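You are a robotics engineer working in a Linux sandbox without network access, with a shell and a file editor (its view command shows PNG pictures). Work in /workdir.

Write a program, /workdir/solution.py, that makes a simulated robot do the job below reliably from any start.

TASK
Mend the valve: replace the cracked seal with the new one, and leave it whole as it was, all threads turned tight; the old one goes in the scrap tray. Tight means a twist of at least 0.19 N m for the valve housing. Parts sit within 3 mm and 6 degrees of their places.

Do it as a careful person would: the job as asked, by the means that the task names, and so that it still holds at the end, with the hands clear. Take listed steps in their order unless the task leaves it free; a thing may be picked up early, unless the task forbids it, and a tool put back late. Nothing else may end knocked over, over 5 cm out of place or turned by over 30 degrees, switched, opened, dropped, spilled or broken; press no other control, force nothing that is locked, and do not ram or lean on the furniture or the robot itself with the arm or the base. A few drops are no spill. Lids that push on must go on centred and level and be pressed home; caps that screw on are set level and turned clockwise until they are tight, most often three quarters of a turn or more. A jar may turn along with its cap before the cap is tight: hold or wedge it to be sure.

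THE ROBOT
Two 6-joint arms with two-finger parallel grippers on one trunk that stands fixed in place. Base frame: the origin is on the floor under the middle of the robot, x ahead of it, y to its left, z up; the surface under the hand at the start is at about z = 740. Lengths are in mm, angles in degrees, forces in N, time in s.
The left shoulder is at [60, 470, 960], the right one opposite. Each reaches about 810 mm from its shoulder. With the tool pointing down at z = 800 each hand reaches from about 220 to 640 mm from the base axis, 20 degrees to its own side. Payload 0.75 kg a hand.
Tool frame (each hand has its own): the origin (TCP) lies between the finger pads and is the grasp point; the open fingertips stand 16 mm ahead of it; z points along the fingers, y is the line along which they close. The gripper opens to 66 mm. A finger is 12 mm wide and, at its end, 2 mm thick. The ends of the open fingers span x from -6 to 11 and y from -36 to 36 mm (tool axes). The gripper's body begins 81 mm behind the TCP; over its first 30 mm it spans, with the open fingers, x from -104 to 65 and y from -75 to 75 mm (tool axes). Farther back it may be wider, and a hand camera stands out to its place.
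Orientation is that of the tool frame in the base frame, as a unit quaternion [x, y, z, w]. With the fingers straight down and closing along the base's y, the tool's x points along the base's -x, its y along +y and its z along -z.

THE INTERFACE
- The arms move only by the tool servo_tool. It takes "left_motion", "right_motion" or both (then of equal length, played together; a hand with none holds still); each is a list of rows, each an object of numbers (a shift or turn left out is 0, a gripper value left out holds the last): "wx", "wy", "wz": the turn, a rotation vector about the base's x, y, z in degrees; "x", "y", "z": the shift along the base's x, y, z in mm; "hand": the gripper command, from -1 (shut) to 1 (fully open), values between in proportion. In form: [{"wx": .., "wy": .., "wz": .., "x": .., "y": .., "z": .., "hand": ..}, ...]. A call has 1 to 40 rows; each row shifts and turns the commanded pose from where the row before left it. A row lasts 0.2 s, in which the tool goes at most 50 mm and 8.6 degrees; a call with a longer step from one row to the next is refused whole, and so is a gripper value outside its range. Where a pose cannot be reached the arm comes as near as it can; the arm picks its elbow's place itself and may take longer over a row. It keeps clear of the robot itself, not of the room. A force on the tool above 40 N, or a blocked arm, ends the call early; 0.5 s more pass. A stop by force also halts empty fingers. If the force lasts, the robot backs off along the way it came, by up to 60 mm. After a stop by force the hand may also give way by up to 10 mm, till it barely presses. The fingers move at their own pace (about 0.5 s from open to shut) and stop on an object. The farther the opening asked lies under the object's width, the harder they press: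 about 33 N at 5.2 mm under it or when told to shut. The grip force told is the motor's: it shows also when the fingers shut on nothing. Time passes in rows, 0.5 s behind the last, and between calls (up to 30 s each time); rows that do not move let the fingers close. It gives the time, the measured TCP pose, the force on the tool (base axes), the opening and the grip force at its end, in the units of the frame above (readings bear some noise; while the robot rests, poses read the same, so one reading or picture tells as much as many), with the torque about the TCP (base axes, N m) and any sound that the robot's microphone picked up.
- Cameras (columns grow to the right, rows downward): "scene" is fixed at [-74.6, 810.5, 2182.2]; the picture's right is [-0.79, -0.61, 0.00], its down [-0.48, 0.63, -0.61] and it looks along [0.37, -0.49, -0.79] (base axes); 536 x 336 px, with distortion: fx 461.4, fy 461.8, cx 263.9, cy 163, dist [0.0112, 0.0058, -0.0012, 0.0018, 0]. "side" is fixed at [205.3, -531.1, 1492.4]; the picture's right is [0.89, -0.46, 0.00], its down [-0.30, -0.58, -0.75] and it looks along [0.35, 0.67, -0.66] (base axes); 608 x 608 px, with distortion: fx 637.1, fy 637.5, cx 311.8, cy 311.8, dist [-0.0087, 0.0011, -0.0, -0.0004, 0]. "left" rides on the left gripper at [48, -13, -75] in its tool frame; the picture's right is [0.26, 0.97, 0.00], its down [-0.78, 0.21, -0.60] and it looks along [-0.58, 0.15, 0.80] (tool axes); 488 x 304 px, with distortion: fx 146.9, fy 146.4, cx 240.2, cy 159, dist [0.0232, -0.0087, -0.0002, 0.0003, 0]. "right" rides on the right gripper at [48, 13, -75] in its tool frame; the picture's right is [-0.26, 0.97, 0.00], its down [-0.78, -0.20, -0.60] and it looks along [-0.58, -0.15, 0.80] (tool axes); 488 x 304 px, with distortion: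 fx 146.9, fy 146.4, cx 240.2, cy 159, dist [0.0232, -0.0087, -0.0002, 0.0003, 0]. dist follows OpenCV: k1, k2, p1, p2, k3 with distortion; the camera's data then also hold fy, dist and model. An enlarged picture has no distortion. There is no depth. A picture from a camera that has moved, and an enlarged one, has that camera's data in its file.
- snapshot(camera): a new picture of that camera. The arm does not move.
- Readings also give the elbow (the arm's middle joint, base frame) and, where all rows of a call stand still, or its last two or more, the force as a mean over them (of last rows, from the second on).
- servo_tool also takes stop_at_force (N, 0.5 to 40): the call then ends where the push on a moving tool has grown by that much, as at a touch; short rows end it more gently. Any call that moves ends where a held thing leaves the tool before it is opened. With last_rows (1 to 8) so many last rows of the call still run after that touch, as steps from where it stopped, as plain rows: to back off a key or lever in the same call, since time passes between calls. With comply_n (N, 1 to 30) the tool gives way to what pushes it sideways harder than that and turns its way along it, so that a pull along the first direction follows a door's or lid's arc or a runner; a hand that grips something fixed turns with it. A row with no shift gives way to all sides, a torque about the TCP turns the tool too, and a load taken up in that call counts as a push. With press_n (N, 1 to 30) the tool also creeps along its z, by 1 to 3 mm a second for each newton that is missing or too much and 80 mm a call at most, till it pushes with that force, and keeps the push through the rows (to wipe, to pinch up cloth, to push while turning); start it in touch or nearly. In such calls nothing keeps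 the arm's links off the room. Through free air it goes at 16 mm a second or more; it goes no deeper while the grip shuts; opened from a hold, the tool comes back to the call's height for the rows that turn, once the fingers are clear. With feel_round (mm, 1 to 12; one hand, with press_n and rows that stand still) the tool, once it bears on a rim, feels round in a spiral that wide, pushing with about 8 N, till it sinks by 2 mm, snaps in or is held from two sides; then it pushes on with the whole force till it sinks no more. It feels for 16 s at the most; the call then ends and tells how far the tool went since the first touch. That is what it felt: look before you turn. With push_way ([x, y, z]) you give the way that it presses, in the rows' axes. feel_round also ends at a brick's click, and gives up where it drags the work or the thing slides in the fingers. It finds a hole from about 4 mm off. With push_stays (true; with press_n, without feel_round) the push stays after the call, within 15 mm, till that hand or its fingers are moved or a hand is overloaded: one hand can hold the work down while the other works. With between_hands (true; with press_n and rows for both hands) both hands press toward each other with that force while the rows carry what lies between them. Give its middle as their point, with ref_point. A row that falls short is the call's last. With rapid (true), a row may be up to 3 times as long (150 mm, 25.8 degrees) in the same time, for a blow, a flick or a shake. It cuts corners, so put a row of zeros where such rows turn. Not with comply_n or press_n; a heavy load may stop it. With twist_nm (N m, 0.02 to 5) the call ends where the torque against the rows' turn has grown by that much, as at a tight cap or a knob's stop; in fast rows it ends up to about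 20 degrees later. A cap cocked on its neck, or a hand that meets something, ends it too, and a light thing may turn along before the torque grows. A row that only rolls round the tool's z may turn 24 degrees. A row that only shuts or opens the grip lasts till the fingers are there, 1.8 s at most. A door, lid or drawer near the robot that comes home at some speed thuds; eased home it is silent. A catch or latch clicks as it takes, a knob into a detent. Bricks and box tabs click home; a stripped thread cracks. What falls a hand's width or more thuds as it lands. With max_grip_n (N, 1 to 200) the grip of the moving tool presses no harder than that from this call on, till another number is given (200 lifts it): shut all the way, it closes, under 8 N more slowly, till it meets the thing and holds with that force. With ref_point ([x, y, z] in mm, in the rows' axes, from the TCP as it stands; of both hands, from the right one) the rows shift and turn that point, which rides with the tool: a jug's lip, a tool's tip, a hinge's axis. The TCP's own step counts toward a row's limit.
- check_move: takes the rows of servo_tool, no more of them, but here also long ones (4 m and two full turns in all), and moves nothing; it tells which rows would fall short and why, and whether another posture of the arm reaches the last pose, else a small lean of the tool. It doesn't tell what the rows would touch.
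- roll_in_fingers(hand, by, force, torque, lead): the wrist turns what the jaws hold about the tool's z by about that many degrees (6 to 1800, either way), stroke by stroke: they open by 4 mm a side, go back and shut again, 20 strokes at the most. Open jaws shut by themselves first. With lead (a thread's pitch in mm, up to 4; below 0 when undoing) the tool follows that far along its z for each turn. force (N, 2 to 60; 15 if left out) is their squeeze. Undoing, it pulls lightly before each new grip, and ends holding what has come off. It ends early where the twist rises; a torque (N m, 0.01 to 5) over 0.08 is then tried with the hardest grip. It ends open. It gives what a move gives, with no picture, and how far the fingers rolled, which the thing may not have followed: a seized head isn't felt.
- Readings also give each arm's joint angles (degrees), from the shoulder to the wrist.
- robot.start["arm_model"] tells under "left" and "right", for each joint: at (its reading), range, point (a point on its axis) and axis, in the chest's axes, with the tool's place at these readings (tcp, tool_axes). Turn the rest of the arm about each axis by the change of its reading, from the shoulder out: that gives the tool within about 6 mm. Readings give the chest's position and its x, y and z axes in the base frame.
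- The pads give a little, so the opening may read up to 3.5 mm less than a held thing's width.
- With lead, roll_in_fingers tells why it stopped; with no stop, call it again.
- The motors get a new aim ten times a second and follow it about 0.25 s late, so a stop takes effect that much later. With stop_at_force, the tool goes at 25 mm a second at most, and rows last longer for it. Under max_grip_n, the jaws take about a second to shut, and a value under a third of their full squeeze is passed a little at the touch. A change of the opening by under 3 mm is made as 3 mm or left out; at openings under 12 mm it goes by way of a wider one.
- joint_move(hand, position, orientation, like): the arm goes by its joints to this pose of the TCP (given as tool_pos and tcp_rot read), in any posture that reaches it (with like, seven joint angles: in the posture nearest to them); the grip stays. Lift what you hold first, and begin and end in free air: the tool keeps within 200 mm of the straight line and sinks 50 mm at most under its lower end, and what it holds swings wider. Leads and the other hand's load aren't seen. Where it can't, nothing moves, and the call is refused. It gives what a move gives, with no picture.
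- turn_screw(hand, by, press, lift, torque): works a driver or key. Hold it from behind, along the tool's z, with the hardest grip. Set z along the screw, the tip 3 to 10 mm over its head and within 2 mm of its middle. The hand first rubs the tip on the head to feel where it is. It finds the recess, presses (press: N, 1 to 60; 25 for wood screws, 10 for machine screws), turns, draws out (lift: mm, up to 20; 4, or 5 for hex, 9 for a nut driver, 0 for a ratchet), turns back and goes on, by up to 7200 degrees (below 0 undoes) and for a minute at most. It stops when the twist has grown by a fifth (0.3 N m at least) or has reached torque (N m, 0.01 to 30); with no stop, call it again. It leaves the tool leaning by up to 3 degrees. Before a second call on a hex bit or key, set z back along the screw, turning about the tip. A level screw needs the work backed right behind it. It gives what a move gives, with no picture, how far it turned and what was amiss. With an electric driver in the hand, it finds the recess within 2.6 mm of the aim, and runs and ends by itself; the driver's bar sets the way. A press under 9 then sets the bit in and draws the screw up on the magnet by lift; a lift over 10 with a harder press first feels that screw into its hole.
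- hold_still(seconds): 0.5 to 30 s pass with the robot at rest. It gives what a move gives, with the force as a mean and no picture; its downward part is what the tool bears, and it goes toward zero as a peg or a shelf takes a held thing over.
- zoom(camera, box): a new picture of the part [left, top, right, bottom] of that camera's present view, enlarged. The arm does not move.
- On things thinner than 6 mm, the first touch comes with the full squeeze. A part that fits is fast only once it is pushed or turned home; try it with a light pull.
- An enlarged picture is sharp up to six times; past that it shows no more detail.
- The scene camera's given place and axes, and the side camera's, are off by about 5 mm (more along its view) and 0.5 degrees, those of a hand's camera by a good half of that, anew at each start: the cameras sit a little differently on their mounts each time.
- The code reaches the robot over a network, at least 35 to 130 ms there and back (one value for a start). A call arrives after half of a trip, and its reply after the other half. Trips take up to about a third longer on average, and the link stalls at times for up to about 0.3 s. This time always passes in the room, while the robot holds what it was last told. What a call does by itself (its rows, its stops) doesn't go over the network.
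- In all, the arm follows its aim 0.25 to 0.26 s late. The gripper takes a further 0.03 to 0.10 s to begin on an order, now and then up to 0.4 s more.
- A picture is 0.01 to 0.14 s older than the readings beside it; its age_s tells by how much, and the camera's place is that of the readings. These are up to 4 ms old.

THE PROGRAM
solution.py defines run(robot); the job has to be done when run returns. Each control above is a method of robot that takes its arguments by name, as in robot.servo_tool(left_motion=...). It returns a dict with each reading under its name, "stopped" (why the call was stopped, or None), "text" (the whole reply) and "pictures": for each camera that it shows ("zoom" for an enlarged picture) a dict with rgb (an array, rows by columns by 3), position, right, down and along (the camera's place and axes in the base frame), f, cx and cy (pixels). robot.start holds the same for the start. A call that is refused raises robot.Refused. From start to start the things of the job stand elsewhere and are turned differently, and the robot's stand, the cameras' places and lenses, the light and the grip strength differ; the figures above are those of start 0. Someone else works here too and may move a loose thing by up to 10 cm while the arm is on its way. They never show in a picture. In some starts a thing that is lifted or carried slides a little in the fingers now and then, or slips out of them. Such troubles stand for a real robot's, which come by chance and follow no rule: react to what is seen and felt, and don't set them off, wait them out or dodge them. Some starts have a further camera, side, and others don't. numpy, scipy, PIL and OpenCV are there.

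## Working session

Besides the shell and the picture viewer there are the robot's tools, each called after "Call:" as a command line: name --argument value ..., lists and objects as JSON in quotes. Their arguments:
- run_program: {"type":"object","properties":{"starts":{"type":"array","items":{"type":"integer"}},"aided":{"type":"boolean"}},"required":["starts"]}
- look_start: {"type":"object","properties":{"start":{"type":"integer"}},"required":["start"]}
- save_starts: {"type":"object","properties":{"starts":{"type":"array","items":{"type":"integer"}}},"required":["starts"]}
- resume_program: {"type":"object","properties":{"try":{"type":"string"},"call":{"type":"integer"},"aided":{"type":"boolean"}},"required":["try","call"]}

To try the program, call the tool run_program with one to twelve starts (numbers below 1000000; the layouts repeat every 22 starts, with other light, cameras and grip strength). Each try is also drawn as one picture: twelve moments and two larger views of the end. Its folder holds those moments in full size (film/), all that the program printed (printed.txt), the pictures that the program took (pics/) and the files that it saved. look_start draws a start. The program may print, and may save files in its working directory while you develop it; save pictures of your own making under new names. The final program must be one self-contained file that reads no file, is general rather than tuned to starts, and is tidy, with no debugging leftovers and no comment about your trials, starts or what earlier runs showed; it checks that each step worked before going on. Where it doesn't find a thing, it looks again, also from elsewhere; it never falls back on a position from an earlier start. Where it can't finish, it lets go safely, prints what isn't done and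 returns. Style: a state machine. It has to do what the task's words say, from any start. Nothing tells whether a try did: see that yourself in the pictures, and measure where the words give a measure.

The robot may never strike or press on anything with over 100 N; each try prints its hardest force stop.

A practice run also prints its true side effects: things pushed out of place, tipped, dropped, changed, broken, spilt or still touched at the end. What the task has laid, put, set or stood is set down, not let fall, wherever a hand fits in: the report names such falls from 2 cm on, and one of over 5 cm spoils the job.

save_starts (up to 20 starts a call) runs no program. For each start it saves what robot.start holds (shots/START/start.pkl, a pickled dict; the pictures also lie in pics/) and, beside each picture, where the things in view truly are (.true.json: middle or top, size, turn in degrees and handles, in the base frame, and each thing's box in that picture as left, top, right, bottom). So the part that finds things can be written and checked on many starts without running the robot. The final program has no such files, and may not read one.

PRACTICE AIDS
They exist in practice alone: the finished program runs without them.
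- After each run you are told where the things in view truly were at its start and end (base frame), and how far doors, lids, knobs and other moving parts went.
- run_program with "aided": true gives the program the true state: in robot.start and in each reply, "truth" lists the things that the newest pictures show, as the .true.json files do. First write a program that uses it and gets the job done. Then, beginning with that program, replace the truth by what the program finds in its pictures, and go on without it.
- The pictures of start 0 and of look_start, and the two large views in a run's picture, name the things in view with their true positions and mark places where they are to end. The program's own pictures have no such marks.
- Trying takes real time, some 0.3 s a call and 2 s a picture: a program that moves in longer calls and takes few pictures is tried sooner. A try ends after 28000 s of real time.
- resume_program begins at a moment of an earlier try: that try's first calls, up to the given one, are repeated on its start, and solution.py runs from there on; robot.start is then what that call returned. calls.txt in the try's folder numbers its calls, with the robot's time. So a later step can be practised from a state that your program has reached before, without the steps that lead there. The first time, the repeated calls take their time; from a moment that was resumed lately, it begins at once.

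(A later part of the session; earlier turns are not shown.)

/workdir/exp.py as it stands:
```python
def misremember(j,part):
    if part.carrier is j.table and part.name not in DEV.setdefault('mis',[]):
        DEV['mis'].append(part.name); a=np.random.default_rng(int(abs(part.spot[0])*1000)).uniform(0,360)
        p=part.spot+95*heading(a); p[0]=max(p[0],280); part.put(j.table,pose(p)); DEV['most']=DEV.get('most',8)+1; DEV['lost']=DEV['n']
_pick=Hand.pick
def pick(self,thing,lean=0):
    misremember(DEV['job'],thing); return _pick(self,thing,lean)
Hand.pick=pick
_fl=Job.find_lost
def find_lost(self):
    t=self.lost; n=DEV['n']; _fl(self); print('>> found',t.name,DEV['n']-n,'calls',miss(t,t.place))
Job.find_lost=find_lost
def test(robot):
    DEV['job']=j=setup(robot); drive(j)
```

```bash
cd /workdir; wc -l p*.py p8_run.txt xlib.py exp.py; cat p1_geometry.py p4_arm.py
```

```text
   78 p1_geometry.py
  321 p2_vision.py
  180 p3_things.py
  327 p4_arm.py
  319 p5_hands.py
  602 p7_job.py
   19 p8_run.txt
  131 xlib.py
   14 exp.py
 1991 total
from collections import Counter

import cv2
import numpy as np
from scipy.linalg import block_diag
from scipy.spatial import ConvexHull
from scipy.spatial.transform import Rotation


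# ---------------------------------------------------------------- geometry

UP = np.array([0.0, 0.0, 1.0])


def turn(vector):
    return Rotation.from_rotvec(np.asarray(vector, float), degrees=True).as_matrix()


def turn_of(matrix):
    return Rotation.from_matrix(matrix).as_rotvec(degrees=True)


def pose(place=(0, 0, 0), axes=None):
    T = np.eye(4)
    T[:3, 3] = place
    if axes is not None:
        T[:3, :3] = axes
    return T


def inv(T):
    return pose(-T[:3, :3].T @ T[:3, 3], T[:3, :3].T)


def apply(T, points):
    return np.asarray(points, float) @ T[:3, :3].T + T[:3, 3]


def unit(v):
    v = np.asarray(v, float)
    return v / np.maximum(np.linalg.norm(v, axis=-1, keepdims=True), 1e-12)


def gap(A, B):
    """The shift and turn (outer axes) that take pose B to pose A."""
    return np.r_[A[:3, 3] - B[:3, 3], turn_of(A[:3, :3] @ B[:3, :3].T)]


def nudged(T, x):
    """The pose shifted by x[:3] and turned by x[3:] about its own origin."""
    return pose(T[:3, 3] + x[:3], turn(x[3:]) @ T[:3, :3])


def raised(T, dz):
    return pose(T[:3, 3] + dz * UP, T[:3, :3])


def along(T, distance):
    return T @ pose(distance * UP)


def tilt(T):
    return np.degrees(np.arccos(np.clip(T[2, 2], -1, 1)))


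def bearing(v):
    return np.degrees(np.arctan2(v[1], v[0]))


def heading(angle):
    return np.array([np.cos(np.radians(angle)), np.sin(np.radians(angle)), 0.0])


def hand_axes(yaw, lean=0.0):
    """Fingers down, camera looking along the bearing yaw, fingertips leaning that way by lean."""
    return turn([0, 0, yaw]) @ turn([0, -lean, 0]) @ np.diag([-1.0, 1.0, -1.0])


# ---------------------------------------------------------------- the arms

JOINTS = [0, 1, 3, 4, 5, 6]
STILL = np.zeros(6)
STAR = np.vstack([np.zeros(3), np.eye(3), -np.eye(3)])


class Trouble(Exception):
    """A step did not work."""


class OutOfReach(Trouble):
    """A pose is beyond the arm."""


def cross_matrix(v):
    return np.cross(np.eye(3), v)


def carried(offset):
    """Maps a shift and turn about one point to those about a point at this offset from it."""
    M = np.eye(6)
    M[:3, 3:] = -np.radians(cross_matrix(offset))
    return M


class Chain:
    """An arm's kinematics as its motors read them."""

    def __init__(self, start, side):
        model, chest = start["arm_model"][side], np.array(start["chest position"])
        self.at, self.range = np.array(model["at"])[JOINTS], np.array(model["range"])[JOINTS]
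        self.points, self.axes = np.array(model["point"])[JOINTS] + chest, unit(np.array(model["axis"])[JOINTS])
        self.tool = pose(model["tcp"] + chest, Rotation.from_matrix(np.transpose(model["tool_axes"])).as_matrix())

    def forward(self, q):
        """The tool's pose, and its shift and turn for a degree of each joint."""
        T, points, axes = np.eye(4), [], []
        for point, axis, R in zip(self.points, self.axes, turn(self.axes * (q - self.at)[:, None])):
            points.append(apply(T, point))
            axes.append(T[:3, :3] @ axis)
            T = T @ pose(point - R @ point, R)
        T = T @ self.tool
        return T, np.vstack([np.radians(np.cross(axes, T[:3, 3] - points)).T, np.transpose(axes)])


def solve(forward, goal, q):
    """The joint angles near q at which forward gives the goal, or None."""
    for _ in range(40):
        T, J = forward(q)
        miss = gap(goal, T)
        if np.abs(miss).max() < 0.005:
            return q
        step = np.linalg.solve(J.T @ J + 1e-4 * np.eye(6), J.T @ miss)
        q = q + step * min(1, 15 / np.abs(step).max())
    return None


class Arm:
    """Moves one hand by its true pose.

    The true pose is the read one plus errors that a Kalman filter learns from pictures: joint offsets, sag,
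    offsets of the hand and of the mount, and a rest that holds only near the last picture's posture.
    Each joint sticks within a band of its command, so commands lead by the band's edge.
    """

    ERRORS = np.r_[[2.5] * 6, [0.6] * 3, [3] * 3, [1] * 3, [12, 12, 3, 0.5, 0.5, 2], [0.8] * 3, [0.2] * 3]
    LAGS = np.r_[4, 4, 8, 0.7, 0.7, 0.4, [0.6] * 6, 0.04, 0.2, 0.08, 0.08, 0.08, 0.08, 0.05, 0.3, 0.2, 0.1, 0.1, 0.1]
    STICKING = np.array([0.06, 0.12, 0.12, 0.1, 0.12, 0.15])
    STIFFNESS = np.array([150, 240, 280, 60, 200, 60])

    def __init__(self, robot, side):
        self.robot, self.side, self.chain = robot, side, Chain(robot.start, side)
        self.shoulder, self.partner = self.chain.points[1], None
        self.take_reading(robot.start)
        self.aim_q, self.aim = self.q, self.chain.forward(self.q)[0]
        self.lags = np.r_[np.zeros(12), 0.16, 1.05, 0.3, 0.2, 0.2, 0.3, np.zeros(6)]
        self.lag_doubt = np.diag(self.LAGS ** 2)
        self.eye_read = self.eye = inv(self.chain.tool @ TIPS) @ View(robot.start["pictures"][side]).read
        self.errors, self.doubt, self.seen_q = np.zeros(27), np.diag(self.ERRORS ** 2), self.q
        self.picture_size = robot.start["pictures"][side]["rgb"].shape[1::-1]
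        self.lens = View(robot.start["pictures"][side])

    def take_reading(self, reply):
        read = pose(reply[self.side + "_tool_pos"], Rotation.from_quat(reply[self.side + "_tcp_rot"]).as_matrix())
        q = np.array(reply[self.side + "_joint angles"])[JOINTS]
        T, J = self.chain.forward(q)
        weight = 1 / np.array([0.12] * 3 + [0.04] * 3) ** 2
        self.q = q + np.linalg.solve((J.T * weight) @ J + np.eye(6) / 0.04 ** 2, (J.T * weight) @ gap(read, T))
        self.width, self.twist = reply[self.side + "_gripper_width"], reply[self.side + "_moment"][2]
        self.reply = reply

    def call(self, name, **arguments):
        reply = getattr(self.robot, name)(**arguments)
        self.take_reading(reply)
        self.partner.take_reading(reply)
        self.stopped = reply["stopped"] or ("out of reach" if "out of reach" in reply["text"] else None)
        if self.stopped or name == "joint_move":
            self.lose_aim()
        if reply["stopped"]:
            self.partner.lose_aim()

    def heard(self, sound):
        return any(line.startswith("heard") and sound in line for line in self.reply["text"].split("\n"))

    # The true pose.

    def nearness(self, q):
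        return np.exp(-np.sum(((q - self.seen_q) / [20, 20, 25, 20, 25, 50]) ** 2))

    def model(self, q):
        """The hand's true pose, and its rates by the joints and by the errors."""
        e, near = self.errors, self.nearness(q)
        sag = np.zeros((6, 3))
        sag[[1, 2, 4], [0, 1, 2]] = self.chain.forward(q)[1][2, [1, 2, 4]] / 8
        tool, J = self.chain.forward(q + e[:6] + sag @ e[6:9])
        T = tool @ TIPS @ pose(e[9:12], turn(e[12:15]))
        J = carried(T[:3, 3] - tool[:3, 3]) @ J
        mount = carried(T[:3, 3] - self.shoulder)
        T = nudged(T, mount @ e[15:21] + near * e[21:])
        return T, J, np.hstack([J, J @ sag, np.kron(np.eye(2), T[:3, :3]), mount, near * np.eye(6)])

    @property
    def place(self):
        return self.model(self.q)[0]

    def learn(self, view, fit, place, play=STILL):
        """Takes in that the picture shows a thing at place, give or take the shifts and turns of play.

        Tells whether that is believable; if it is not, nothing is learnt.
        """
        near = self.nearness(view.q)
        fade = np.r_[np.ones(21), [0.95 * near] * 6]
        self.errors, self.seen_q = self.errors * fade, view.q
        self.doubt = self.doubt * np.outer(fade, fade) + np.diag((1 - fade ** 2) * self.ERRORS ** 2)
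        seen = place @ inv(fit.T) @ inv(self.eye)
        G = np.kron(np.eye(2), (seen @ self.eye)[:3, :3].T) @ carried(place[:3, 3] - seen[:3, 3])
        slack = carried(seen[:3, 3] - place[:3, 3]) * play
        noise = ((6 + 600 * (1 - fit.share) ** 2) * np.linalg.inv(G.T @ fit.info @ G)
                 + np.diag([0.1] * 3 + [0.03] * 3) ** 2 + slack @ slack.T)
        before = self.errors
        for _ in range(3):
            T, _, A = self.model(view.q)
            weight, news = np.linalg.inv(A @ self.doubt @ A.T + noise), gap(seen, T) + A @ (self.errors - before)
            gain = self.doubt @ A.T @ weight
            self.errors = before + gain @ news
        self.surprise = news @ weight @ news
        if self.surprise > 60:
            self.errors = before
            return False
        self.doubt = self.doubt - gain @ A @ self.doubt
        view.camera = self.model(view.q)[0] @ self.eye
        return True

    # Looking.

    def look(self, points=None):
        """A picture from the hand's camera, enlarged to hold these points if any are given."""
        if points is None:
            view = View(self.robot.snapshot(camera=self.side)["pictures"][self.side])
        else:
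            uv = self.lens.project(apply(inv(self.place @ self.eye), points))
            view = zoom(self.robot, self.side, uv, self.picture_size)
        view.q = solve(self.chain.forward, view.read @ inv(TIPS @ self.eye_read), self.q)
        view.q = self.q if view.q is None else view.q
        view.camera = self.model(view.q)[0] @ self.eye
        view.hide([(shape, inv(self.eye) @ T) for shapes in (FINGER_ENDS, KNUCKLES)
                   for shape, T in fingers(shapes, self.width)], 0.008)
        return view

    def find_fingers(self):
        """Finds where the camera sits on the hand from where it sees the open fingers."""
        view = self.look(apply(self.place, [(x, y, z) for x in (-12, 12) for y in (-42, 42) for z in (6, -15)]))
        view.hidden[:] = 0
        view.hide([(shape, inv(self.eye) @ T) for shape, T in fingers(KNUCKLES, self.width)], 0.15)
        body, guess = fingers(FINGER_ENDS, self.width), inv(self.eye)
        fit = max((Fit(view, body, pose(size * way) @ guess, [4, 4, 4, 0.2, 0.2, 0.2])
                   for size in (4, 9) for way in STAR), key=lambda fit: fit.merit)
        if fit.share > 0.88:
            self.eye = inv(fit.T)
        return fit.share > 0.88

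    # Moving.

    def joints_for(self, goal, q=None):
        q = solve(lambda q: self.model(q)[:2], goal, self.q if q is None else q)
        if q is None:
            raise OutOfReach(f"the {self.side} hand does not reach {goal[:3, 3].round()}")
        return q

    def lead_rates(self, q, way):
        """How the lead that each joint's command needs, going that way, depends on the lags."""
        T, J = self.chain.forward(q)
        offset = np.linalg.solve(J.T @ J + 1e-4 * np.eye(6), J.T) @ block_diag(np.eye(3), T[:3, :3])
        return np.hstack([offset, np.diag(J[2] / 8), np.diag(way), np.eye(6)])

    def command(self, q, way=STILL):
        return q + self.lead_rates(q, way) @ self.lags

    def rows(self, aims, grip=None):
        """The rows, by their argument's name, that command these joint angles one after another."""
        rows = []
        for q in aims:
            T = self.chain.forward(q)[0]
            rows.append(dict(zip(("x", "y", "z", "wx", "wy", "wz"), map(float, gap(T, self.aim)))))
            self.aim, self.aim_q = T, q
            if grip is not None:
                rows[-1]["hand"] = float(np.clip(grip / 33 - 1, -1, 1))
        return {self.side + "_motion": rows}

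    def send(self, aims, grip=None, **options):
        """Commands these joint angles; tells why the call stopped early, if it did."""
        self.call("servo_tool", **self.rows(aims, grip), **options)
        return self.stopped

    def lose_aim(self):
        self.aim_q = self.command(self.q)
        self.aim = self.chain.forward(self.aim_q)[0]
        self.lag_doubt[:6, :6] += np.diag(2 * self.LAGS[:6]) ** 2

    def follow(self, path, free=True, **options):
        """Leads the joints along the path and eases them; in free air, learns the lags from where they end."""
        start, last, way, aims = self.q, self.q, STILL, []
        for q in path:
            moves = np.abs(q - last) > 0.03
            way, last = np.where(moves, np.sign(q - last), way), np.where(moves, q, last)
            aims.append(self.command(q, way))
        stopped = self.send(aims + [aims[-1]] * 2 + [self.command(path[-1])], **options)
        drift = 0.02 + 0.004 * np.abs(path[-1] - start).max()
        self.lag_doubt[18:, 18:] += np.diag(drift * self.LAGS[18:] / 0.2) ** 2
        if free and not stopped:
            A = self.lead_rates(self.q, way)[way != 0]
            noise = np.diag(self.STICKING[way != 0] ** 2)
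            gain = self.lag_doubt @ A.T @ np.linalg.inv(A @ self.lag_doubt @ A.T + noise)
            self.lags = self.lags + gain @ ((aims[-1] - self.q)[way != 0] - A @ self.lags)
            self.lag_doubt = self.lag_doubt - gain @ A @ self.lag_doubt
        return stopped

    def line(self, goal, speed):
        """Joint angles, one for each row, along the straight way to the goal."""
        start = self.place
        way = gap(goal, start)
        rows = max(np.linalg.norm(way[:3]) / (0.2 * speed), np.linalg.norm(way[3:]) / min(0.1 * speed, 5.0))
        count = int(np.clip(1.3 * rows + 2, 2, 37))
        u = np.arange(1, count + 1) / count
        path = [self.q]
        for share in u - 0.3 * np.sin(2 * np.pi * u) / (2 * np.pi):
            path.append(self.joints_for(nudged(start, share * way), path[-1]))
        return path[1:]

    def move(self, goal, speed=120, **options):
        return self.follow(self.line(goal, speed), **options)

    def settle(self, goal, within=0.4, tries=8):
        """Closes the last gap: by the whole arm, and the last millimetre by the wrist alone."""
        for i in range(tries):
            T, J, _ = self.model(self.q)
            miss = gap(goal, T)
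            if np.linalg.norm(miss[:2]) > 1.5 or abs(miss[2]) > 2 or np.abs(miss[3:]).max() > 0.8:
                self.move(goal, 20)
            elif np.linalg.norm(miss[:2]) > within:
                self.follow([self.q + np.r_[0, 0, 0, np.linalg.solve(J[[0, 1, 5], 3:], [*miss[:2], 0])]])
            else:
                return i
        return tries

    def swing(self, goal, like):
        """Goes to the goal by the joints, in the posture near like."""
        q = self.joints_for(goal, like)
        T = self.chain.forward(self.command(q))[0]
        self.call("joint_move", hand=self.side, position=T[:3, 3].tolist(),
                  orientation=Rotation.from_matrix(T[:3, :3]).as_quat().tolist(), like=np.insert(q, 2, 0).tolist())

    def push(self, q, force, rows, way=STILL):
        """The commands, row by row, that lead to the posture q and push there with this force (a vector)."""
        torque = force @ self.chain.forward(q)[1][:3]
        aim = self.command(q, way) + np.degrees(np.degrees(torque) / 1000 / self.STIFFNESS)
        return np.linspace(self.aim_q, aim, rows + 1)[1:]

    def shove(self, work, goal, most, step, twist=0):
        """Goes to the goal along the work's axis, with up to most newtons; tells how far it fell short.

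        Where the other hand holds the work it pushes back, and the goal moves with the work.
        Twisting to and fro by twist degrees eases a tight fit.
        """
        other, home, rows = self.partner, self.partner.q, 4 if twist else 2
        goal, force, trim, stalls, angle = inv(work.place) @ goal, 0.0, np.zeros(6), 0, 0
        sign = np.sign((goal - inv(work.place) @ self.place)[2, 3])

        def left():
            return sign * (goal - inv(work.place) @ self.place)[2, 3]

        def short_by(distance):
            return work.place @ pose(-sign * distance * UP, turn(angle * UP)) @ goal

        def press(q, newtons):
            push = sign * newtons * work.place[:3, 2]
            back = other.rows(other.push(home, -0.7 * push, rows)) if work.carrier is other else {}
            return self.send(self.push(q, push, rows, np.clip((q - self.q) / 0.05, -1, 1)), **back)

        for i in range(150):
            before = left()
            if before < 0.4 or stalls > 3 or self.heard("snap"):
                break
            trim = np.clip(0.9 * trim + 0.4 * gap(short_by(before), self.place), -3, 3)
            angle = twist * (-1) ** i
            if press(self.joints_for(nudged(short_by(max(before - step, 0)), trim)), force):
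                force, stalls = 0.6 * force, stalls + 1
                continue
            gained = before - left()
            stalls += force >= most and gained < 0.3
            force = np.clip(force + np.clip(min(step, before) - gained, -3, 1 + (most - force) / 3), 0, most)
        short = left()
        press(self.q, 0)
        return short


def zoom(robot, camera, uv, size):
    """An enlarged picture of the box round these pixels."""
    size = np.array(size)
    low, high = uv.min(0), uv.max(0)
    half = np.clip((high - low).astype(float) / size, 1 / 6, 1).max() * size / 2
    middle = np.clip((low + high) / 2, half, size - half)
    box = np.round(np.r_[middle - half, middle + half]).astype(int)
    return View(robot.zoom(camera=camera, box=box.tolist())["pictures"]["zoom"])
```

```bash
cd /workdir; cat p5_hands.py
```

```text
# ---------------------------------------------------------------- what a hand can do

REACH = 575  # of the wrist, from the shoulder
PALM = 88.7  # behind the fingertips
HAND_BODY = [(45, 0), (65, 35), (120, 85)]  # radius, and the height over the fingertips at which it begins


def resting(T, like):
    """The pose T, brought to the height and the tilt of another."""
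    axis = np.linalg.norm(like[:2, 2]) * heading(bearing(T[:3, 2])) + like[2, 2] * UP
    return pose([*T[:2, 3], like[2, 3]], aligned(T[:3, 2], axis) @ T[:3, :3])


def turned_about(T, point, vector):
    return pose(point) @ pose(axes=turn(vector)) @ pose(-np.asarray(point, float)) @ T


def aligned(axis, target):
    """The least turn that takes one unit vector to another."""
    return turn(unit(np.cross(axis, target)) * np.degrees(np.arccos(np.clip(axis @ target, -1, 1))))


class Hand(Arm):
    """An arm that sees, takes and lays the things on a table."""

    def __init__(self, robot, side, table):
        super().__init__(robot, side)
        self.table, self.riders, self.grip, self.snapped = table, [], 0.0, False

    def call(self, name, **arguments):
        super().call(name, **arguments)
        self.snapped |= self.heard("snap")
        for hand in (self, self.partner):
            if hand.held and hand.width < hand.grip - (15 if hand.held.soft else 5):
                thing = hand.held
                thing.lose()
                raise Trouble(f"the {thing.name} has slipped out of the {hand.side} hand")

    @property
    def held(self):
        return self.riders[0] if self.riders else None

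    def distance(self, point):
        return np.linalg.norm((point - self.shoulder)[:2])

    def axes_at(self, point, lean=0.0, twist=0.0):
        """The hand's axes with its camera looking away from the shoulder."""
        return hand_axes(bearing(point - self.shoulder) + twist, lean)

    def over(self, thing, height, lean=0.0, twist=0.0):
        """The hand's pose with the fingertips on the thing's axis."""
        axes = aligned(UP, thing.place[:3, 2]) @ self.axes_at(thing.spot, lean, twist)
        return along(pose(along(thing.place, height + 4)[:3, 3], axes), 4)

    def stretch(self, goal):
        """How far the wrist is from the shoulder with the hand at the goal."""
        return np.linalg.norm(along(goal, -200)[:3, 3] - self.shoulder - self.errors[15:18])

    def lean_for(self, point):
        """The least lean at which the fingertips reach the point with ease."""
        for lean in range(0, 56, 2):
            if self.stretch(pose(point, self.axes_at(point, lean))) < REACH:
                return lean
        raise OutOfReach(f"the {self.side} hand does not reach {point.round()}")

    # Seeing.

    def scenery(self, thing, near, view):
        """The shapes, in the camera's frame, of all that is near a point, but for one thing."""
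        pieces = [piece for other in self.table.riders + self.riders + self.partner.riders
                  if other is not thing and np.linalg.norm((other.spot - near)[:2]) < 200
                  for piece in placed(other.body(thing), other.place)]
        if self.partner.held:
            pieces += placed(fingers(FINGER_ENDS, self.partner.width), self.partner.place)
        return placed(pieces, inv(view.camera))

    def fit(self, thing, shift, tip, body=None, guess=None):
        """Looks at a thing that may be off by shift (mm) and tip (degrees), and fits its shape, or this body.

        With a guess, the thing is expected there instead of at its place, and turned any way.
        """
        place, widen = thing.place if guess is None else guess, 1 + shift / thing.radius
        view = self.look(apply(place, thing.corners() * [widen, widen, 1]))
        if thing.colour == "yellow":
            view.pale()
        others, spread = self.scenery(thing, place[:3, 3], view), [shift] * 3 + [tip, tip, 0.01 if thing.round else 2 * tip]
        if body is thing.shapes:
            others += placed(thing.body()[len(body):], inv(view.camera) @ place)
        spins = [0] if guess is None or thing.round or thing.fixed else range(0, 180, 15)
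        fits = [best_fit(view, body or thing.body(), inv(view.camera) @ place @ pose(axes=turn(spin * UP)), spread, others)
                for spin in spins]
        return view, max(fits, key=lambda fit: fit.merit)

    def sight_fallen(self, thing, spot):
        """Tells whether a thing lies near the spot on its side or upside down, rather than upright."""
        view = self.look(apply(pose(spot), 1.7 * thing.corners()))
        others, fits = self.scenery(thing, spot, view), []
        for tip, *_ in [(0,), *thing.falls]:
            body, spread = thing.body() + ([] if tip else thing.shadow), 10 if tip % 180 else 3
            for way in range(0, 360, 30 if tip % 180 else 360):
                guess = inv(view.camera) @ thing.lying(spot, tip, way)
                fits.append(best_fit(view, body, guess, [8, 8, 8, spread, spread, 0.01], others))
        fit = max(fits[1:], key=lambda fit: fit.share * fit.sound)
        fallen = fit.sound and fit.share > max(fits[0].share + 0.05, 0.5)
        if fallen:
            thing.leave(self.table, view.camera @ fit.T)
        return fallen

    def sight(self, thing, shift=5, tip=1.5, guess=None):
        """Looks at a thing that stands on the table, and learns from it where it and the hand are."""
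        body, like = thing.body() + thing.shadow, pose((thing.place if guess is None else guess)[:3, 3])
        view, fit = self.fit(thing, shift, tip, body, guess)
        if not fit.sound or thing.fixed:
            return fit.sound and self.learn(view, fit, thing.place)
        if thing.name == "valve" or not thing.riders:
            self.learn(view, fit, resting(view.camera @ fit.T, like), [50, 50, 0, 0, 0, 50])
        place, spin = resting(view.camera @ fit.T, like), 0.01 if thing.round else 2
        fit = Fit(view, body, inv(view.camera) @ place, [3, 3, 0.04, 0.02, 0.02, spin], self.scenery(thing, place[:3, 3], view))
        if fit.sound:
            thing.leave(thing.carrier if guess is None else self.table, resting(view.camera @ fit.T, like))
        return fit.sound

    def outlook(self, point, distance, lean=0):
        """A pose from which the camera sees the point past the fingers."""
        for lean in range(lean, 61, 5):
            goal = pose(point, self.axes_at(point, lean)) @ pose([-40, 0, -distance])
            if self.stretch(goal) < REACH - 20:
                return goal
        raise OutOfReach(f"the {self.side} hand cannot look at {point.round()}")

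    def spot_out(self, thing, mark, near):
        """Looks for the colour of the mark, a part of the thing, and tries the likeliest patches."""
        height = (inv(thing.place) @ mark.place)[2, 3] + 0.8 * mark.height
        found = [(abs(np.log(width / 1.8 / mark.radius + 1e-6)), point - height * UP)
                 for point, width in patches(self.look(), mark.colour, TABLE + height)]
        found.sort(key=lambda patch: patch[0] + np.linalg.norm((patch[1] - near)[:2]) / 300)
        spots = [spot for misfit, spot in found if misfit < 0.7 and not any(
            np.linalg.norm((spot - other.spot)[:2]) < 0.7 * other.radius for other in self.table.riders if other is not thing)]
        return any(thing.falls and self.sight_fallen(thing, spot)
                   or self.sight(thing, 7, 4, pose(spot, thing.place[:3, :3] if thing.fixed else None)) for spot in spots[:4])

    def search(self, thing, mark, around):
        """Looks for a thing, first around a point and then from ever farther off."""
        for dx, dy in ((0, 0), (-110, 0), (0, 130), (0, -130), (90, 0), (-110, 200), (-110, -200)):
            point = np.r_[np.clip(around[:2] + [dx, dy], BENCH[0] + 60, BENCH[1] - 120), TABLE]
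            try:
                self.go(self.outlook(point, 300, 10))
            except OutOfReach:
                continue
            if self.spot_out(thing, mark, around):
                return True
        return False

    def measure(self, thing, tip=4, bare=False):
        """Measures how a thing lies on its carrier; if bare, without trusting the places of what rides on it."""
        if thing.soft and self.grip < 46.5:
            return
        body = thing.shapes if bare else None
        view, fit = self.fit(thing, 3, tip, body)
        if fit.share < 0.6:
            view, fit = max((view, fit), self.fit(thing, 8, 12, body), key=lambda seen: seen[1].share * seen[1].sound)
        if fit.sound:
            thing.leave(thing.carrier, view.camera @ fit.T)
        elif thing.riders and not bare:
            self.measure(thing, 1, True)
        else:
            raise Trouble(f"the {thing.name} does not lie as it should")

    def gauge(self, ring, carrier, heights):
        """Looks for a ring on the carrier's axis, at about one of these heights, and notes where it sits."""
        ring.put(None, ring.place)
        view = self.look(np.vstack([apply(along(carrier.place, h), 1.2 * ring.corners()) for h in heights]))
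        axis = inv(view.camera) @ carrier.place
        others = self.scenery(ring, carrier.spot, view)
        fit = max((Fit(view, ring.body(), along(axis, h), [1.5, 1.5, 5, 1, 1, 0.01], others) for h in heights),
                  key=lambda fit: fit.merit)
        found = (inv(axis) @ fit.T)[:3, 3]
        if fit.sound and np.linalg.norm(found[:2]) < 5:
            ring.put(carrier, pose(found[2] * UP))
        return ring.carrier is carrier

    # Moving.

    def straight(self, goal, speed=120, **options):
        stopped = self.move(goal, speed, **options)
        if stopped:
            raise (OutOfReach if stopped == "out of reach" else Trouble)(f"the {self.side} hand stopped: {stopped}")

    def clear_height(self, a, b):
        """How high the fingertips must be to pass from a to b over all that is in the way."""
        body = list(HAND_BODY)
        if self.held:
            body.append((self.held.radius + 8, self.held.bottom - self.place[2, 3]))
        way = a[:2] + np.linspace(0, 1, 40)[:, None] * (b - a)[:2]
        tops = [(np.linalg.norm(way - thing.spot[:2], axis=1).min() - thing.radius, thing.top)
                for thing in self.table.riders + self.partner.riders] + [(0, TABLE + 5)]
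        return 15 + max(top - height for far, top in tops for radius, height in body if far < radius)

    def go(self, goal, speed=120):
        """Goes to the goal: up, across and down as far as needed."""
        here = self.place
        height = self.clear_height(here[:3, 3], goal[:3, 3])
        if np.linalg.norm((goal - here)[:2, 3]) > 12:
            if here[2, 3] < height - 3:
                self.straight(raised(here, height - here[2, 3]), min(speed, 60))
            if goal[2, 3] < height - 3:
                self.straight(raised(goal, height - goal[2, 3]), speed)
                speed = min(speed, 60)
        self.straight(goal, speed)

    def rise(self, height, speed=50):
        self.straight(raised(self.place, height - self.place[2, 3]), speed, free=False)

    def carrying(self, place, axes):
        """The hand's pose, with about these axes, that has the held thing on the axis of place."""
        T = pose(axes=axes) @ self.held.offset
        R = aligned(T[:3, 2], place[:3, 2])
        return pose(place[:3, 3] - R @ T[:3, 3], R @ axes)

    def slide(self, work, goal, most):
        """Like shove for a loose fit: in whole strokes, since parts that pause on the way tend to catch."""
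        goal = inv(work.place) @ goal

        def left():
            return (goal - inv(work.place) @ self.place)[2, 3]

        for _ in range(6):
            self.move(work.place @ goal, 25, free=False, stop_at_force=24)
            step = np.clip(left(), -7, 7)
            if abs(step) < 3 or self.shove(work, along(work.place, step - left()) @ goal, most, 2) > 5 or abs(left()) < 3:
                break
        return abs(left())

    # Taking and laying.

    def jaws(self, width, force=200):
        self.send([self.aim_q] * (3 if width else 8), grip=width, max_grip_n=force)

    def close_on(self, thing, width=None, force=200):
        self.jaws(0, force)
        if not -5 < self.width - (width or thing.width) < 3:
            raise Trouble(f"the fingers missed the {thing.name}")
        self.grip = self.width

    def release(self, carrier, place=None, opening=66):
        thing = self.held
        thing.leave(carrier, thing.place if place is None else place)
        self.jaws(opening)

    def reach_down(self, thing, tips, lean=0.0, twist=0.0):
        """Lowers the fingertips along the thing's axis to this height."""
        self.straight(self.over(thing, tips + 6, lean, twist), 30)
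        self.settle(self.over(thing, tips + 6, lean, twist), 0.6)
        self.straight(self.over(thing, tips, lean, twist), 15, free=False)

    def grasp(self, thing, lean=0.0, twist=0.0):
        """Comes down over a thing whose place is known, and takes it."""
        lowest = TABLE - 0.5
        if thing.name == "piston":
            self.jaws(thing.width + 16)
        else:
            lowest = max(lowest, thing.carrier.spot[2] + thing.carrier.height - PALM)
        self.reach_down(thing, max(thing.tips, lowest - thing.spot[2]), lean, twist)
        if thing.soft and thing.carrier is self.table:
            self.close_on(thing, thing.width - 5, 6)
        else:
            self.close_on(thing)
        thing.leave(self, thing.place)

    def confirm(self, thing, shift):
        if not self.sight(thing, shift):
            thing.lose()
            raise Trouble(f"the {thing.name} is not where it was")

    def approach(self, thing, above, shift, lean=0.0):
        """Hovers over a thing on the table and makes sure where it is."""
        self.go(self.over(thing, thing.top - thing.spot[2] + above, lean))
        self.confirm(thing, shift)

    def pick(self, thing, lean=0.0):
        """Takes a thing up from where it lies."""
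        for above, shift in ((45, 10), (15, 3)):
            self.approach(thing, above, shift, lean)
        self.grasp(thing, lean)
        self.rise(self.place[2, 3] + 25, 30)

    def pick_fallen(self, thing, yaw, lean):
        """Takes a thing up that lies on its side or upside down, with the fingers across it."""
        _, band, width = min(thing.falls, key=lambda fall: abs(fall[0] - tilt(thing.place)))

        def before(distance):
            axis = thing.place[:3, 2]
            across = (bearing(axis) - yaw + 90) % 180 - 90 if axis[2] > -0.8 else 0
            grip = along(pose(apply(thing.place, band * UP), hand_axes(yaw + across, lean)), 6)
            lack = max(TABLE + 5 * abs(np.sin(np.radians(lean))) - grip[2, 3], 0)
            return along(grip, -distance - lack / np.cos(np.radians(lean)))

        for distance in (65, 40):
            self.go(before(distance), 70)
            self.measure(thing, 8)
        self.straight(before(14), 30)
        self.settle(before(14), 0.6)
        self.straight(before(0), 15, free=False)
        self.close_on(thing, width)
        thing.leave(self, thing.place)
        self.rise(self.place[2, 3] + 25, 30)

    def lay(self, carrier, place, twist=0.0):
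        """Sets the held thing down at a place and lets go."""
        thing, axes = self.held, self.axes_at(place[:3, 3], twist=twist)
        self.go(self.carrying(raised(place, 30), axes), 90)
        self.measure(thing)
        goal = self.carrying(place, axes)
        goal = raised(goal, max(place[2, 3] - goal[2, 3], 0))
        self.straight(raised(goal, 6), 30)
        self.straight(raised(goal, -2.5), 15, free=False)
        self.release(carrier, resting(thing.place, place), min(2 * thing.radius + 10, 66))
        self.rise(max(thing.top, carrier.spot[2] + carrier.height) + 25)
        self.jaws(66)
```

```bash
cd /workdir; sed -n 1,310p p7_job.py
```

```text
# ---------------------------------------------------------------- the job

LEFT_FRONT, MIDDLE, RIGHT_FRONT = (np.array([500, y, TABLE]) for y in (280, 20, -220))  # where to look first
LEFT_REST, RIGHT_REST = np.array([300, 450, TABLE + 220]), np.array([330, -280, TABLE + 220])
MEETING = np.array([360, 130, TABLE + 165])  # where the right hand holds the piston by its foot
ASIDE = np.array([520, -330, TABLE + 190])  # where it waits with it
RIGHT_TURNING = np.array([500, -160, TABLE + 220])  # where its wrist has room to turn over
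FINGERS_DOWN, FINGERS_LEVEL = np.array([35, 0, 108, 0, 75, 0.0]), np.array([45, 20, 130, 0, -70, 0.0])
LEVEL = 105  # the lean at which the fingers pass under the seal
LOOSELY_ON = 99.5  # the lid or funnel is ready to be pressed when it sits this low
TRAY_FLOOR = 4
TIGHT = 0.45  # N m: the twist asked for, with room for the wrist's friction
GOALS = ("seal home", "lid home", "funnel home", "housing tight", "old seal scrapped", "hands clear")


class Job:
    """The state machine. Each state does one step and checks it; next_state picks by what lies where."""

    def __init__(self, robot):
        self.table = Thing("table", "table", 0, 0, [])
        self.left, self.right = Hand(robot, "left", self.table), Hand(robot, "right", self.table)
        self.left.partner, self.right.partner = self.right, self.left
        self.valve, self.stand, self.tray = make_valve(), make_stand(), make_tray()
        self.housing, self.piston, self.lid = make_housing(), make_piston(), make_lid()
        self.collar, self.float, self.funnel = make_collar(), make_float(), make_funnel()
        self.old, self.new = make_seal("cracked seal", "black", -8), make_seal("new seal", "red", -4)
        for thing, height in ((self.housing, 26), (self.piston, 29), (self.lid, 96)):
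            thing.put(self.valve, pose(height * UP))
        for thing in (self.old, self.collar, self.float, self.funnel):
            thing.put(self.piston, pose(thing.seat * UP))
        self.new.put(self.stand, pose(20 * UP))
        self.done, self.troubles = set(), (Trouble, robot.Refused, np.linalg.LinAlgError)
        self.askew = False  # whether the last pull at a ring has failed

    def next_state(self):
        left, right, piston = self.left, self.right, self.piston
        if "arms known" not in self.done:
            return self.find_valve if not self.valve.fixed else self.find_rest
        if self.lost:
            return self.park if left.held not in (None, piston) else self.find_lost
        if self.fallen:
            return self.stand_up
        if self.funnel.carrier is piston and self.old.carrier is piston:
            return self.pull_funnel
        if left.held is self.old:
            return self.pass_old_seal
        rings = piston.riders
        for i, (ring, state, highest) in enumerate(((self.new, self.start_seal, piston.height),
                                                    (self.collar, self.thread_collar, self.collar.seat + 20),
                                                    (self.float, self.thread_float, self.float.seat + 24))):
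            if rings[i:i + 1] == [ring] and ring.level < highest:
                continue
            if rings[i:i + 1] not in ([], [ring]):
                ring, state = None, self.strip
            if left.held not in (None, piston, ring):
                return self.park
            return {right: state, left: self.hand_over}.get(piston.carrier, self.lift_stack)
        if piston.carrier is not self.valve:
            return self.lower_stack if piston.carrier is left else self.take_stack
        lid_on = self.lid.carrier is self.valve and self.lid.level <= LOOSELY_ON
        funnel_on = self.funnel.carrier is piston and self.funnel.level <= LOOSELY_ON
        states = (self.press_seal, self.press_lid if lid_on else self.fit_lid,
                  self.press_funnel if funnel_on else self.fit_funnel, self.tighten_housing, self.scrap_seal, self.leave)
        return next((state for goal, state in zip(GOALS, states) if goal not in self.done), None)

    # Helpers.

    @property
    def lost(self):
        things = (self.piston, self.stand, self.tray, self.new, self.collar, self.float, self.lid, self.funnel, self.old)
        return next((thing for thing in things if thing.carrier is None), None)

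    @property
    def fallen(self):
        return next((thing for thing in self.table.riders if tilt(thing.place) > 45), None)

    def free_spot(self, thing, wish, hands, keep_off=(), span=(290, REACH)):
        """The place nearest to wish at which these hands have room to lay and take the thing."""
        x, y = np.meshgrid(np.arange(300, self.valve.spot[0] + 1, 10), np.arange(-200, 701, 10))
        spots = np.stack([x.ravel(), y.ravel(), np.full(x.size, TABLE)], 1)
        lack = np.zeros(len(spots))
        for hand in hands:
            far = np.linalg.norm((spots - hand.shoulder)[:, :2], axis=1)
            wrist = along(hand.carrying(pose(wish), hand.axes_at(wish)), -200)[:3, 3] if hand.held is thing else wish
            beyond = max(hand.distance(wrist) - hand.distance(wish), 0)
            lack += np.maximum(far + beyond - span[1], 0) + np.maximum(span[0] - far, 0)
        rooms = [(other.spot, other.radius + (125 if max(other.top - TABLE, thing.height) > 80 else 70))
                 for other in self.table.riders if other is not thing]
        for point, room in rooms + list(keep_off):
            lack += np.maximum(room - np.linalg.norm((spots - point)[:, :2], axis=1), 0)
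        return pose(spots[np.argmin(20 * lack + np.linalg.norm((spots - wish)[:, :2], axis=1))])

    def set_down(self, hand, place):
        thing = hand.held
        hand.lay(self.table, place)
        hand.confirm(thing, 5)

    @property
    def lean(self):
        """The left hand's lean at the valve."""
        return self.left.lean_for(self.valve.spot + 30 * heading(bearing(self.valve.spot - self.left.shoulder)) + 210 * UP)

    @property
    def parking(self):
        """Where the left hand would like to lay the parts."""
        return self.left.shoulder + 380 * heading(bearing(self.valve.spot - self.left.shoulder) + 35)

    def rest(self, hand):
        place = LEFT_REST if hand is self.left else RIGHT_REST
        hand.go(pose(place, hand.axes_at(place)))

    def bring_over(self, target, height, axes, tip=4):
        """Brings what the left hand holds to just over this height on the target's axis."""
        hand = self.left
        beside = pose((30 if target is self.valve else 45) * unit(-axes[:, 0] * [1, 1, 0]) + 15 * UP)
        hand.go(beside @ hand.carrying(along(target.place, height), axes), 90)
        hand.measure(hand.held)
        if target.carrier is self.right:
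            hand.measure(target, tip)
        elif not hand.sight(target, 4):
            raise Trouble(f"the {target.name} does not show")
        hand.straight(hand.carrying(along(target.place, height + 8), axes), 40)
        hand.straight(hand.carrying(along(target.place, height + 3), axes), 20)
        hand.settle(hand.carrying(along(target.place, height + 3), axes), 0.25)

    def push_to(self, target, height, axes, most, step=1.5):
        """Pushes what the left hand holds down the target's axis; tells how far it fell short."""
        return self.left.shove(target, self.left.carrying(along(target.place, height), axes), most, step)

    def slide_to(self, target, height, axes):
        return self.left.slide(target, self.left.carrying(along(target.place, height), axes), 15)

    def ease_in(self, height, enough, axes):
        """Lowers the lid or the funnel lightly toward this height; tells how low it got.

        Where it catches before it is low enough, tries again a little aside.
        """
        hand, part = self.left, self.left.held
        for i, aside in enumerate([0 * UP] + [1.2 * heading(a) for a in (0, 180, 90, 270, 45, 225)]):
            axis = pose(aside) @ self.valve.place
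            if i:
                above = hand.carrying(along(axis, part.spot[2] - TABLE + 4), axes)
                hand.straight(above, 20, free=False)
                hand.settle(above, 0.25, 4)
            level = height + hand.shove(self.valve, hand.carrying(along(axis, height), axes), 8, 2)
            if level < enough or hand.snapped:
                return level
        raise Trouble(f"the {part.name} does not go in")

    def press_on(self, part, width, depth, most):
        """Presses on a part in the valve with the fingertips this far apart, up to depth below its top."""
        hand = self.left
        lean = hand.lean_for(self.valve.spot + 190 * UP)
        hand.approach(self.valve, 25, 3, lean)
        hand.jaws(width)
        hand.reach_down(part, part.height + 1, lean)
        hand.shove(part, hand.over(part, part.height - depth, lean), most, 1.5)
        hand.rise(self.valve.top + 25)
        hand.jaws(66)

    def snap_home(self, part, width, depth, seat):
        """Presses a part that sits loosely till it is heard to snap in."""
        hand = self.left
        if not hand.snapped:
            self.press_on(part, width, depth, 32)
        if not hand.snapped:
            self.check_level(part, part.carrier, part.level)
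            raise Trouble(f"the {part.name} does not snap in")
        part.put(part.carrier, pose(seat * UP))
        hand.snapped = False

    def present(self, axes):
        """Has the right hand hold the piston upright at the meeting place, under the left hand with these axes."""
        left, right, piston = self.left, self.right, self.piston
        if np.linalg.norm(piston.spot - MEETING) > 25 or tilt(piston.place) > 4:
            left.go(pose(MEETING + (piston.height + 60) * UP, axes), 90)
            right.straight(right.carrying(pose(MEETING), right.axes_at(MEETING, LEVEL)), 80)

    def step_aside(self):
        """Gets the right hand with the piston out of the left hand's way."""
        left, right, piston = self.left, self.right, self.piston
        if right.held is piston and np.linalg.norm(piston.spot - ASIDE) > 50:
            if np.linalg.norm((left.place[:3, 3] - piston.spot)[:2]) < 150:
                left.rise(piston.top + 25)
            right.straight(right.carrying(pose(ASIDE), right.axes_at(ASIDE, LEVEL)), 80)

    def turn_right_down(self):
        """Draws the empty right hand back and turns its fingers down again."""
        right = self.right
        right.jaws(66)
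        if np.linalg.norm(right.place[:3, 3] - MEETING) < 90:
            right.straight(pose(-70 * unit(right.place[:3, 2] * [1, 1, 0])) @ right.place, 50)
        right.straight(pose(RIGHT_TURNING, right.axes_at(RIGHT_TURNING, 80)))
        right.swing(pose(RIGHT_REST, right.axes_at(RIGHT_REST)), FINGERS_DOWN)

    def fetch(self, part, lean=0):
        hand = self.left
        if not hand.held:
            if part.spot[1] < MEETING[1] + 150:
                self.step_aside()
            hand.pick(part, max(lean, hand.lean_for(part.spot + 45 * UP)))

    def put_on_tube(self, part, axes):
        """Has the left hand hold a part just over the tube, or on it if it is there already."""
        hand, piston = self.left, self.piston
        in_valve = piston.carrier is self.valve
        lean = self.lean if in_valve else 0
        if part.carrier in (piston, self.valve):
            hand.go(hand.over(piston, piston.height + 55, lean))
            self.check_level(part, part.carrier, part.level)
            hand.grasp(part, lean)
        elif in_valve:
            self.fetch(part, lean)
            self.bring_over(self.valve, 135, axes)
        else:
            self.fetch(part)
            self.present(axes)
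            self.bring_over(piston, piston.height, axes, 0.02 if part is self.collar else 4)

    def flatten(self, seal, twist):
        """Presses a seal that may hang askew on the tube flat with both fingertips."""
        hand, piston = self.left, self.piston
        hand.jaws(36)
        hand.reach_down(seal, 12, twist=twist)
        hand.shove(piston, hand.over(piston, max(seal.level - 8, seal.seat + 4), twist=twist), 22, 2)
        level = (inv(piston.place) @ hand.place)[2, 3] - seal.height
        hand.rise(piston.top + 25)
        hand.jaws(66)
        self.check_level(seal, piston, level)

    def track_seal(self):
        """Notes how far the collar has pushed the new seal down the tube."""
        seal, at = self.new, (inv(self.piston.place) @ self.collar.place)[:3, 3]
        if seal.carrier is self.piston and np.linalg.norm(at[:2]) < 8:
            seal.put(self.piston, pose(np.clip(at[2] - seal.height, seal.seat, seal.level) * UP))

    def let_go_on(self, carrier, height):
        """The left hand leaves a part at about this height on the carrier, and looks how high it sits."""
        hand, part = self.left, self.left.held
        if carrier is self.piston and height > carrier.height - 6:
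            raise Trouble(f"the {part.name} does not go on the tube")
        hand.release(carrier, along(carrier.place, height))
        self.track_seal()
        hand.rise(carrier.top + 25)
        return self.check_level(part, carrier, height)

    def check_level(self, part, carrier, height):
        """How high a part sits on the carrier: at about this height, or it has slid down toward its seat."""
        seat = 96 if carrier is self.valve else part.seat
        if self.piston.carrier is self.right:
            self.left.measure(self.piston, bare=True)
        else:
            self.left.sight(self.valve, 3)
        if not self.left.gauge(part, carrier, np.linspace(height, seat, int(1.5 + abs(height - seat) / 10))):
            raise Trouble(f"the {part.name} does not show on the {carrier.name}")
        return part.level

    def look_in_tray(self):
        """Tells whether the old seal lies flat in the tray."""
        hand, tray, seal = self.right, self.tray, self.old
        hand.go(hand.over(tray, 80, hand.lean_for(tray.spot + 80 * UP)))
        seal.put(tray, pose(TRAY_FLOOR * UP))
        if hand.sight(seal, 40) and (np.abs(seal.offset[:2, 3]) < [32, 47]).all():
            self.done.add("old seal scrapped")
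        else:
            seal.lose()
        return seal.carrier is tray

    # The states.

    def find_valve(self):
        left, right, valve = self.left, self.right, self.valve
        self.rest(right)
        left.straight(left.outlook(LEFT_FRONT, 330, 20))
        for hand in (left, right):
            for angle in (20, -40, 30, -20):
                if hand.find_fingers():
                    break
                hand.straight(nudged(hand.place, np.r_[0, 0, 15, 0, 0, angle]))
            else:
                raise Trouble(f"the {hand.side} fingers do not show")
        if not left.search(valve, self.funnel, LEFT_FRONT):
            raise Trouble("the valve is not found")
        for offset, yaw, lean in (([-50, 0, 220], 0, 0), ([-90, 90, 130], -40, 0), ([-80, -50, 160], 30, 15),
                                  ([0, 0, 190], 0, self.lean)):
            left.straight(pose(valve.spot + offset, hand_axes(yaw, lean)))
            if not left.sight(valve, 10, 3):
                raise Trouble("the valve does not show from near by")
            valve.fixed = True

    def find_rest(self):
        left, right, valve = self.left, self.right, self.valve
        if not left.search(self.stand, self.new, MIDDLE):
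            raise Trouble("the new seal is not found")
        self.rest(left)
        right.go(right.outlook(valve.spot + 60 * UP, 330, 45))
        right.spot_out(valve, self.funnel, valve.spot)
        if not right.search(self.tray, self.tray, RIGHT_FRONT):
            raise Trouble("the scrap tray is not found")
        self.rest(right)
        self.done.add("arms known")

    def pull_funnel(self):
        hand, funnel = self.left, self.funnel
        hand.approach(self.valve, 22, 5, self.lean)
        hand.grasp(funnel, self.lean)
        start = hand.place
        for angle in (3, -3, 5, -5, 7, -7, 9, -9, 11, -11):
            hand.move(raised(turned_about(start, apply(funnel.place, 10 * UP), angle * unit(start[:3, 0] * [1, 1, 0])), 3),
                      30, free=False)
```

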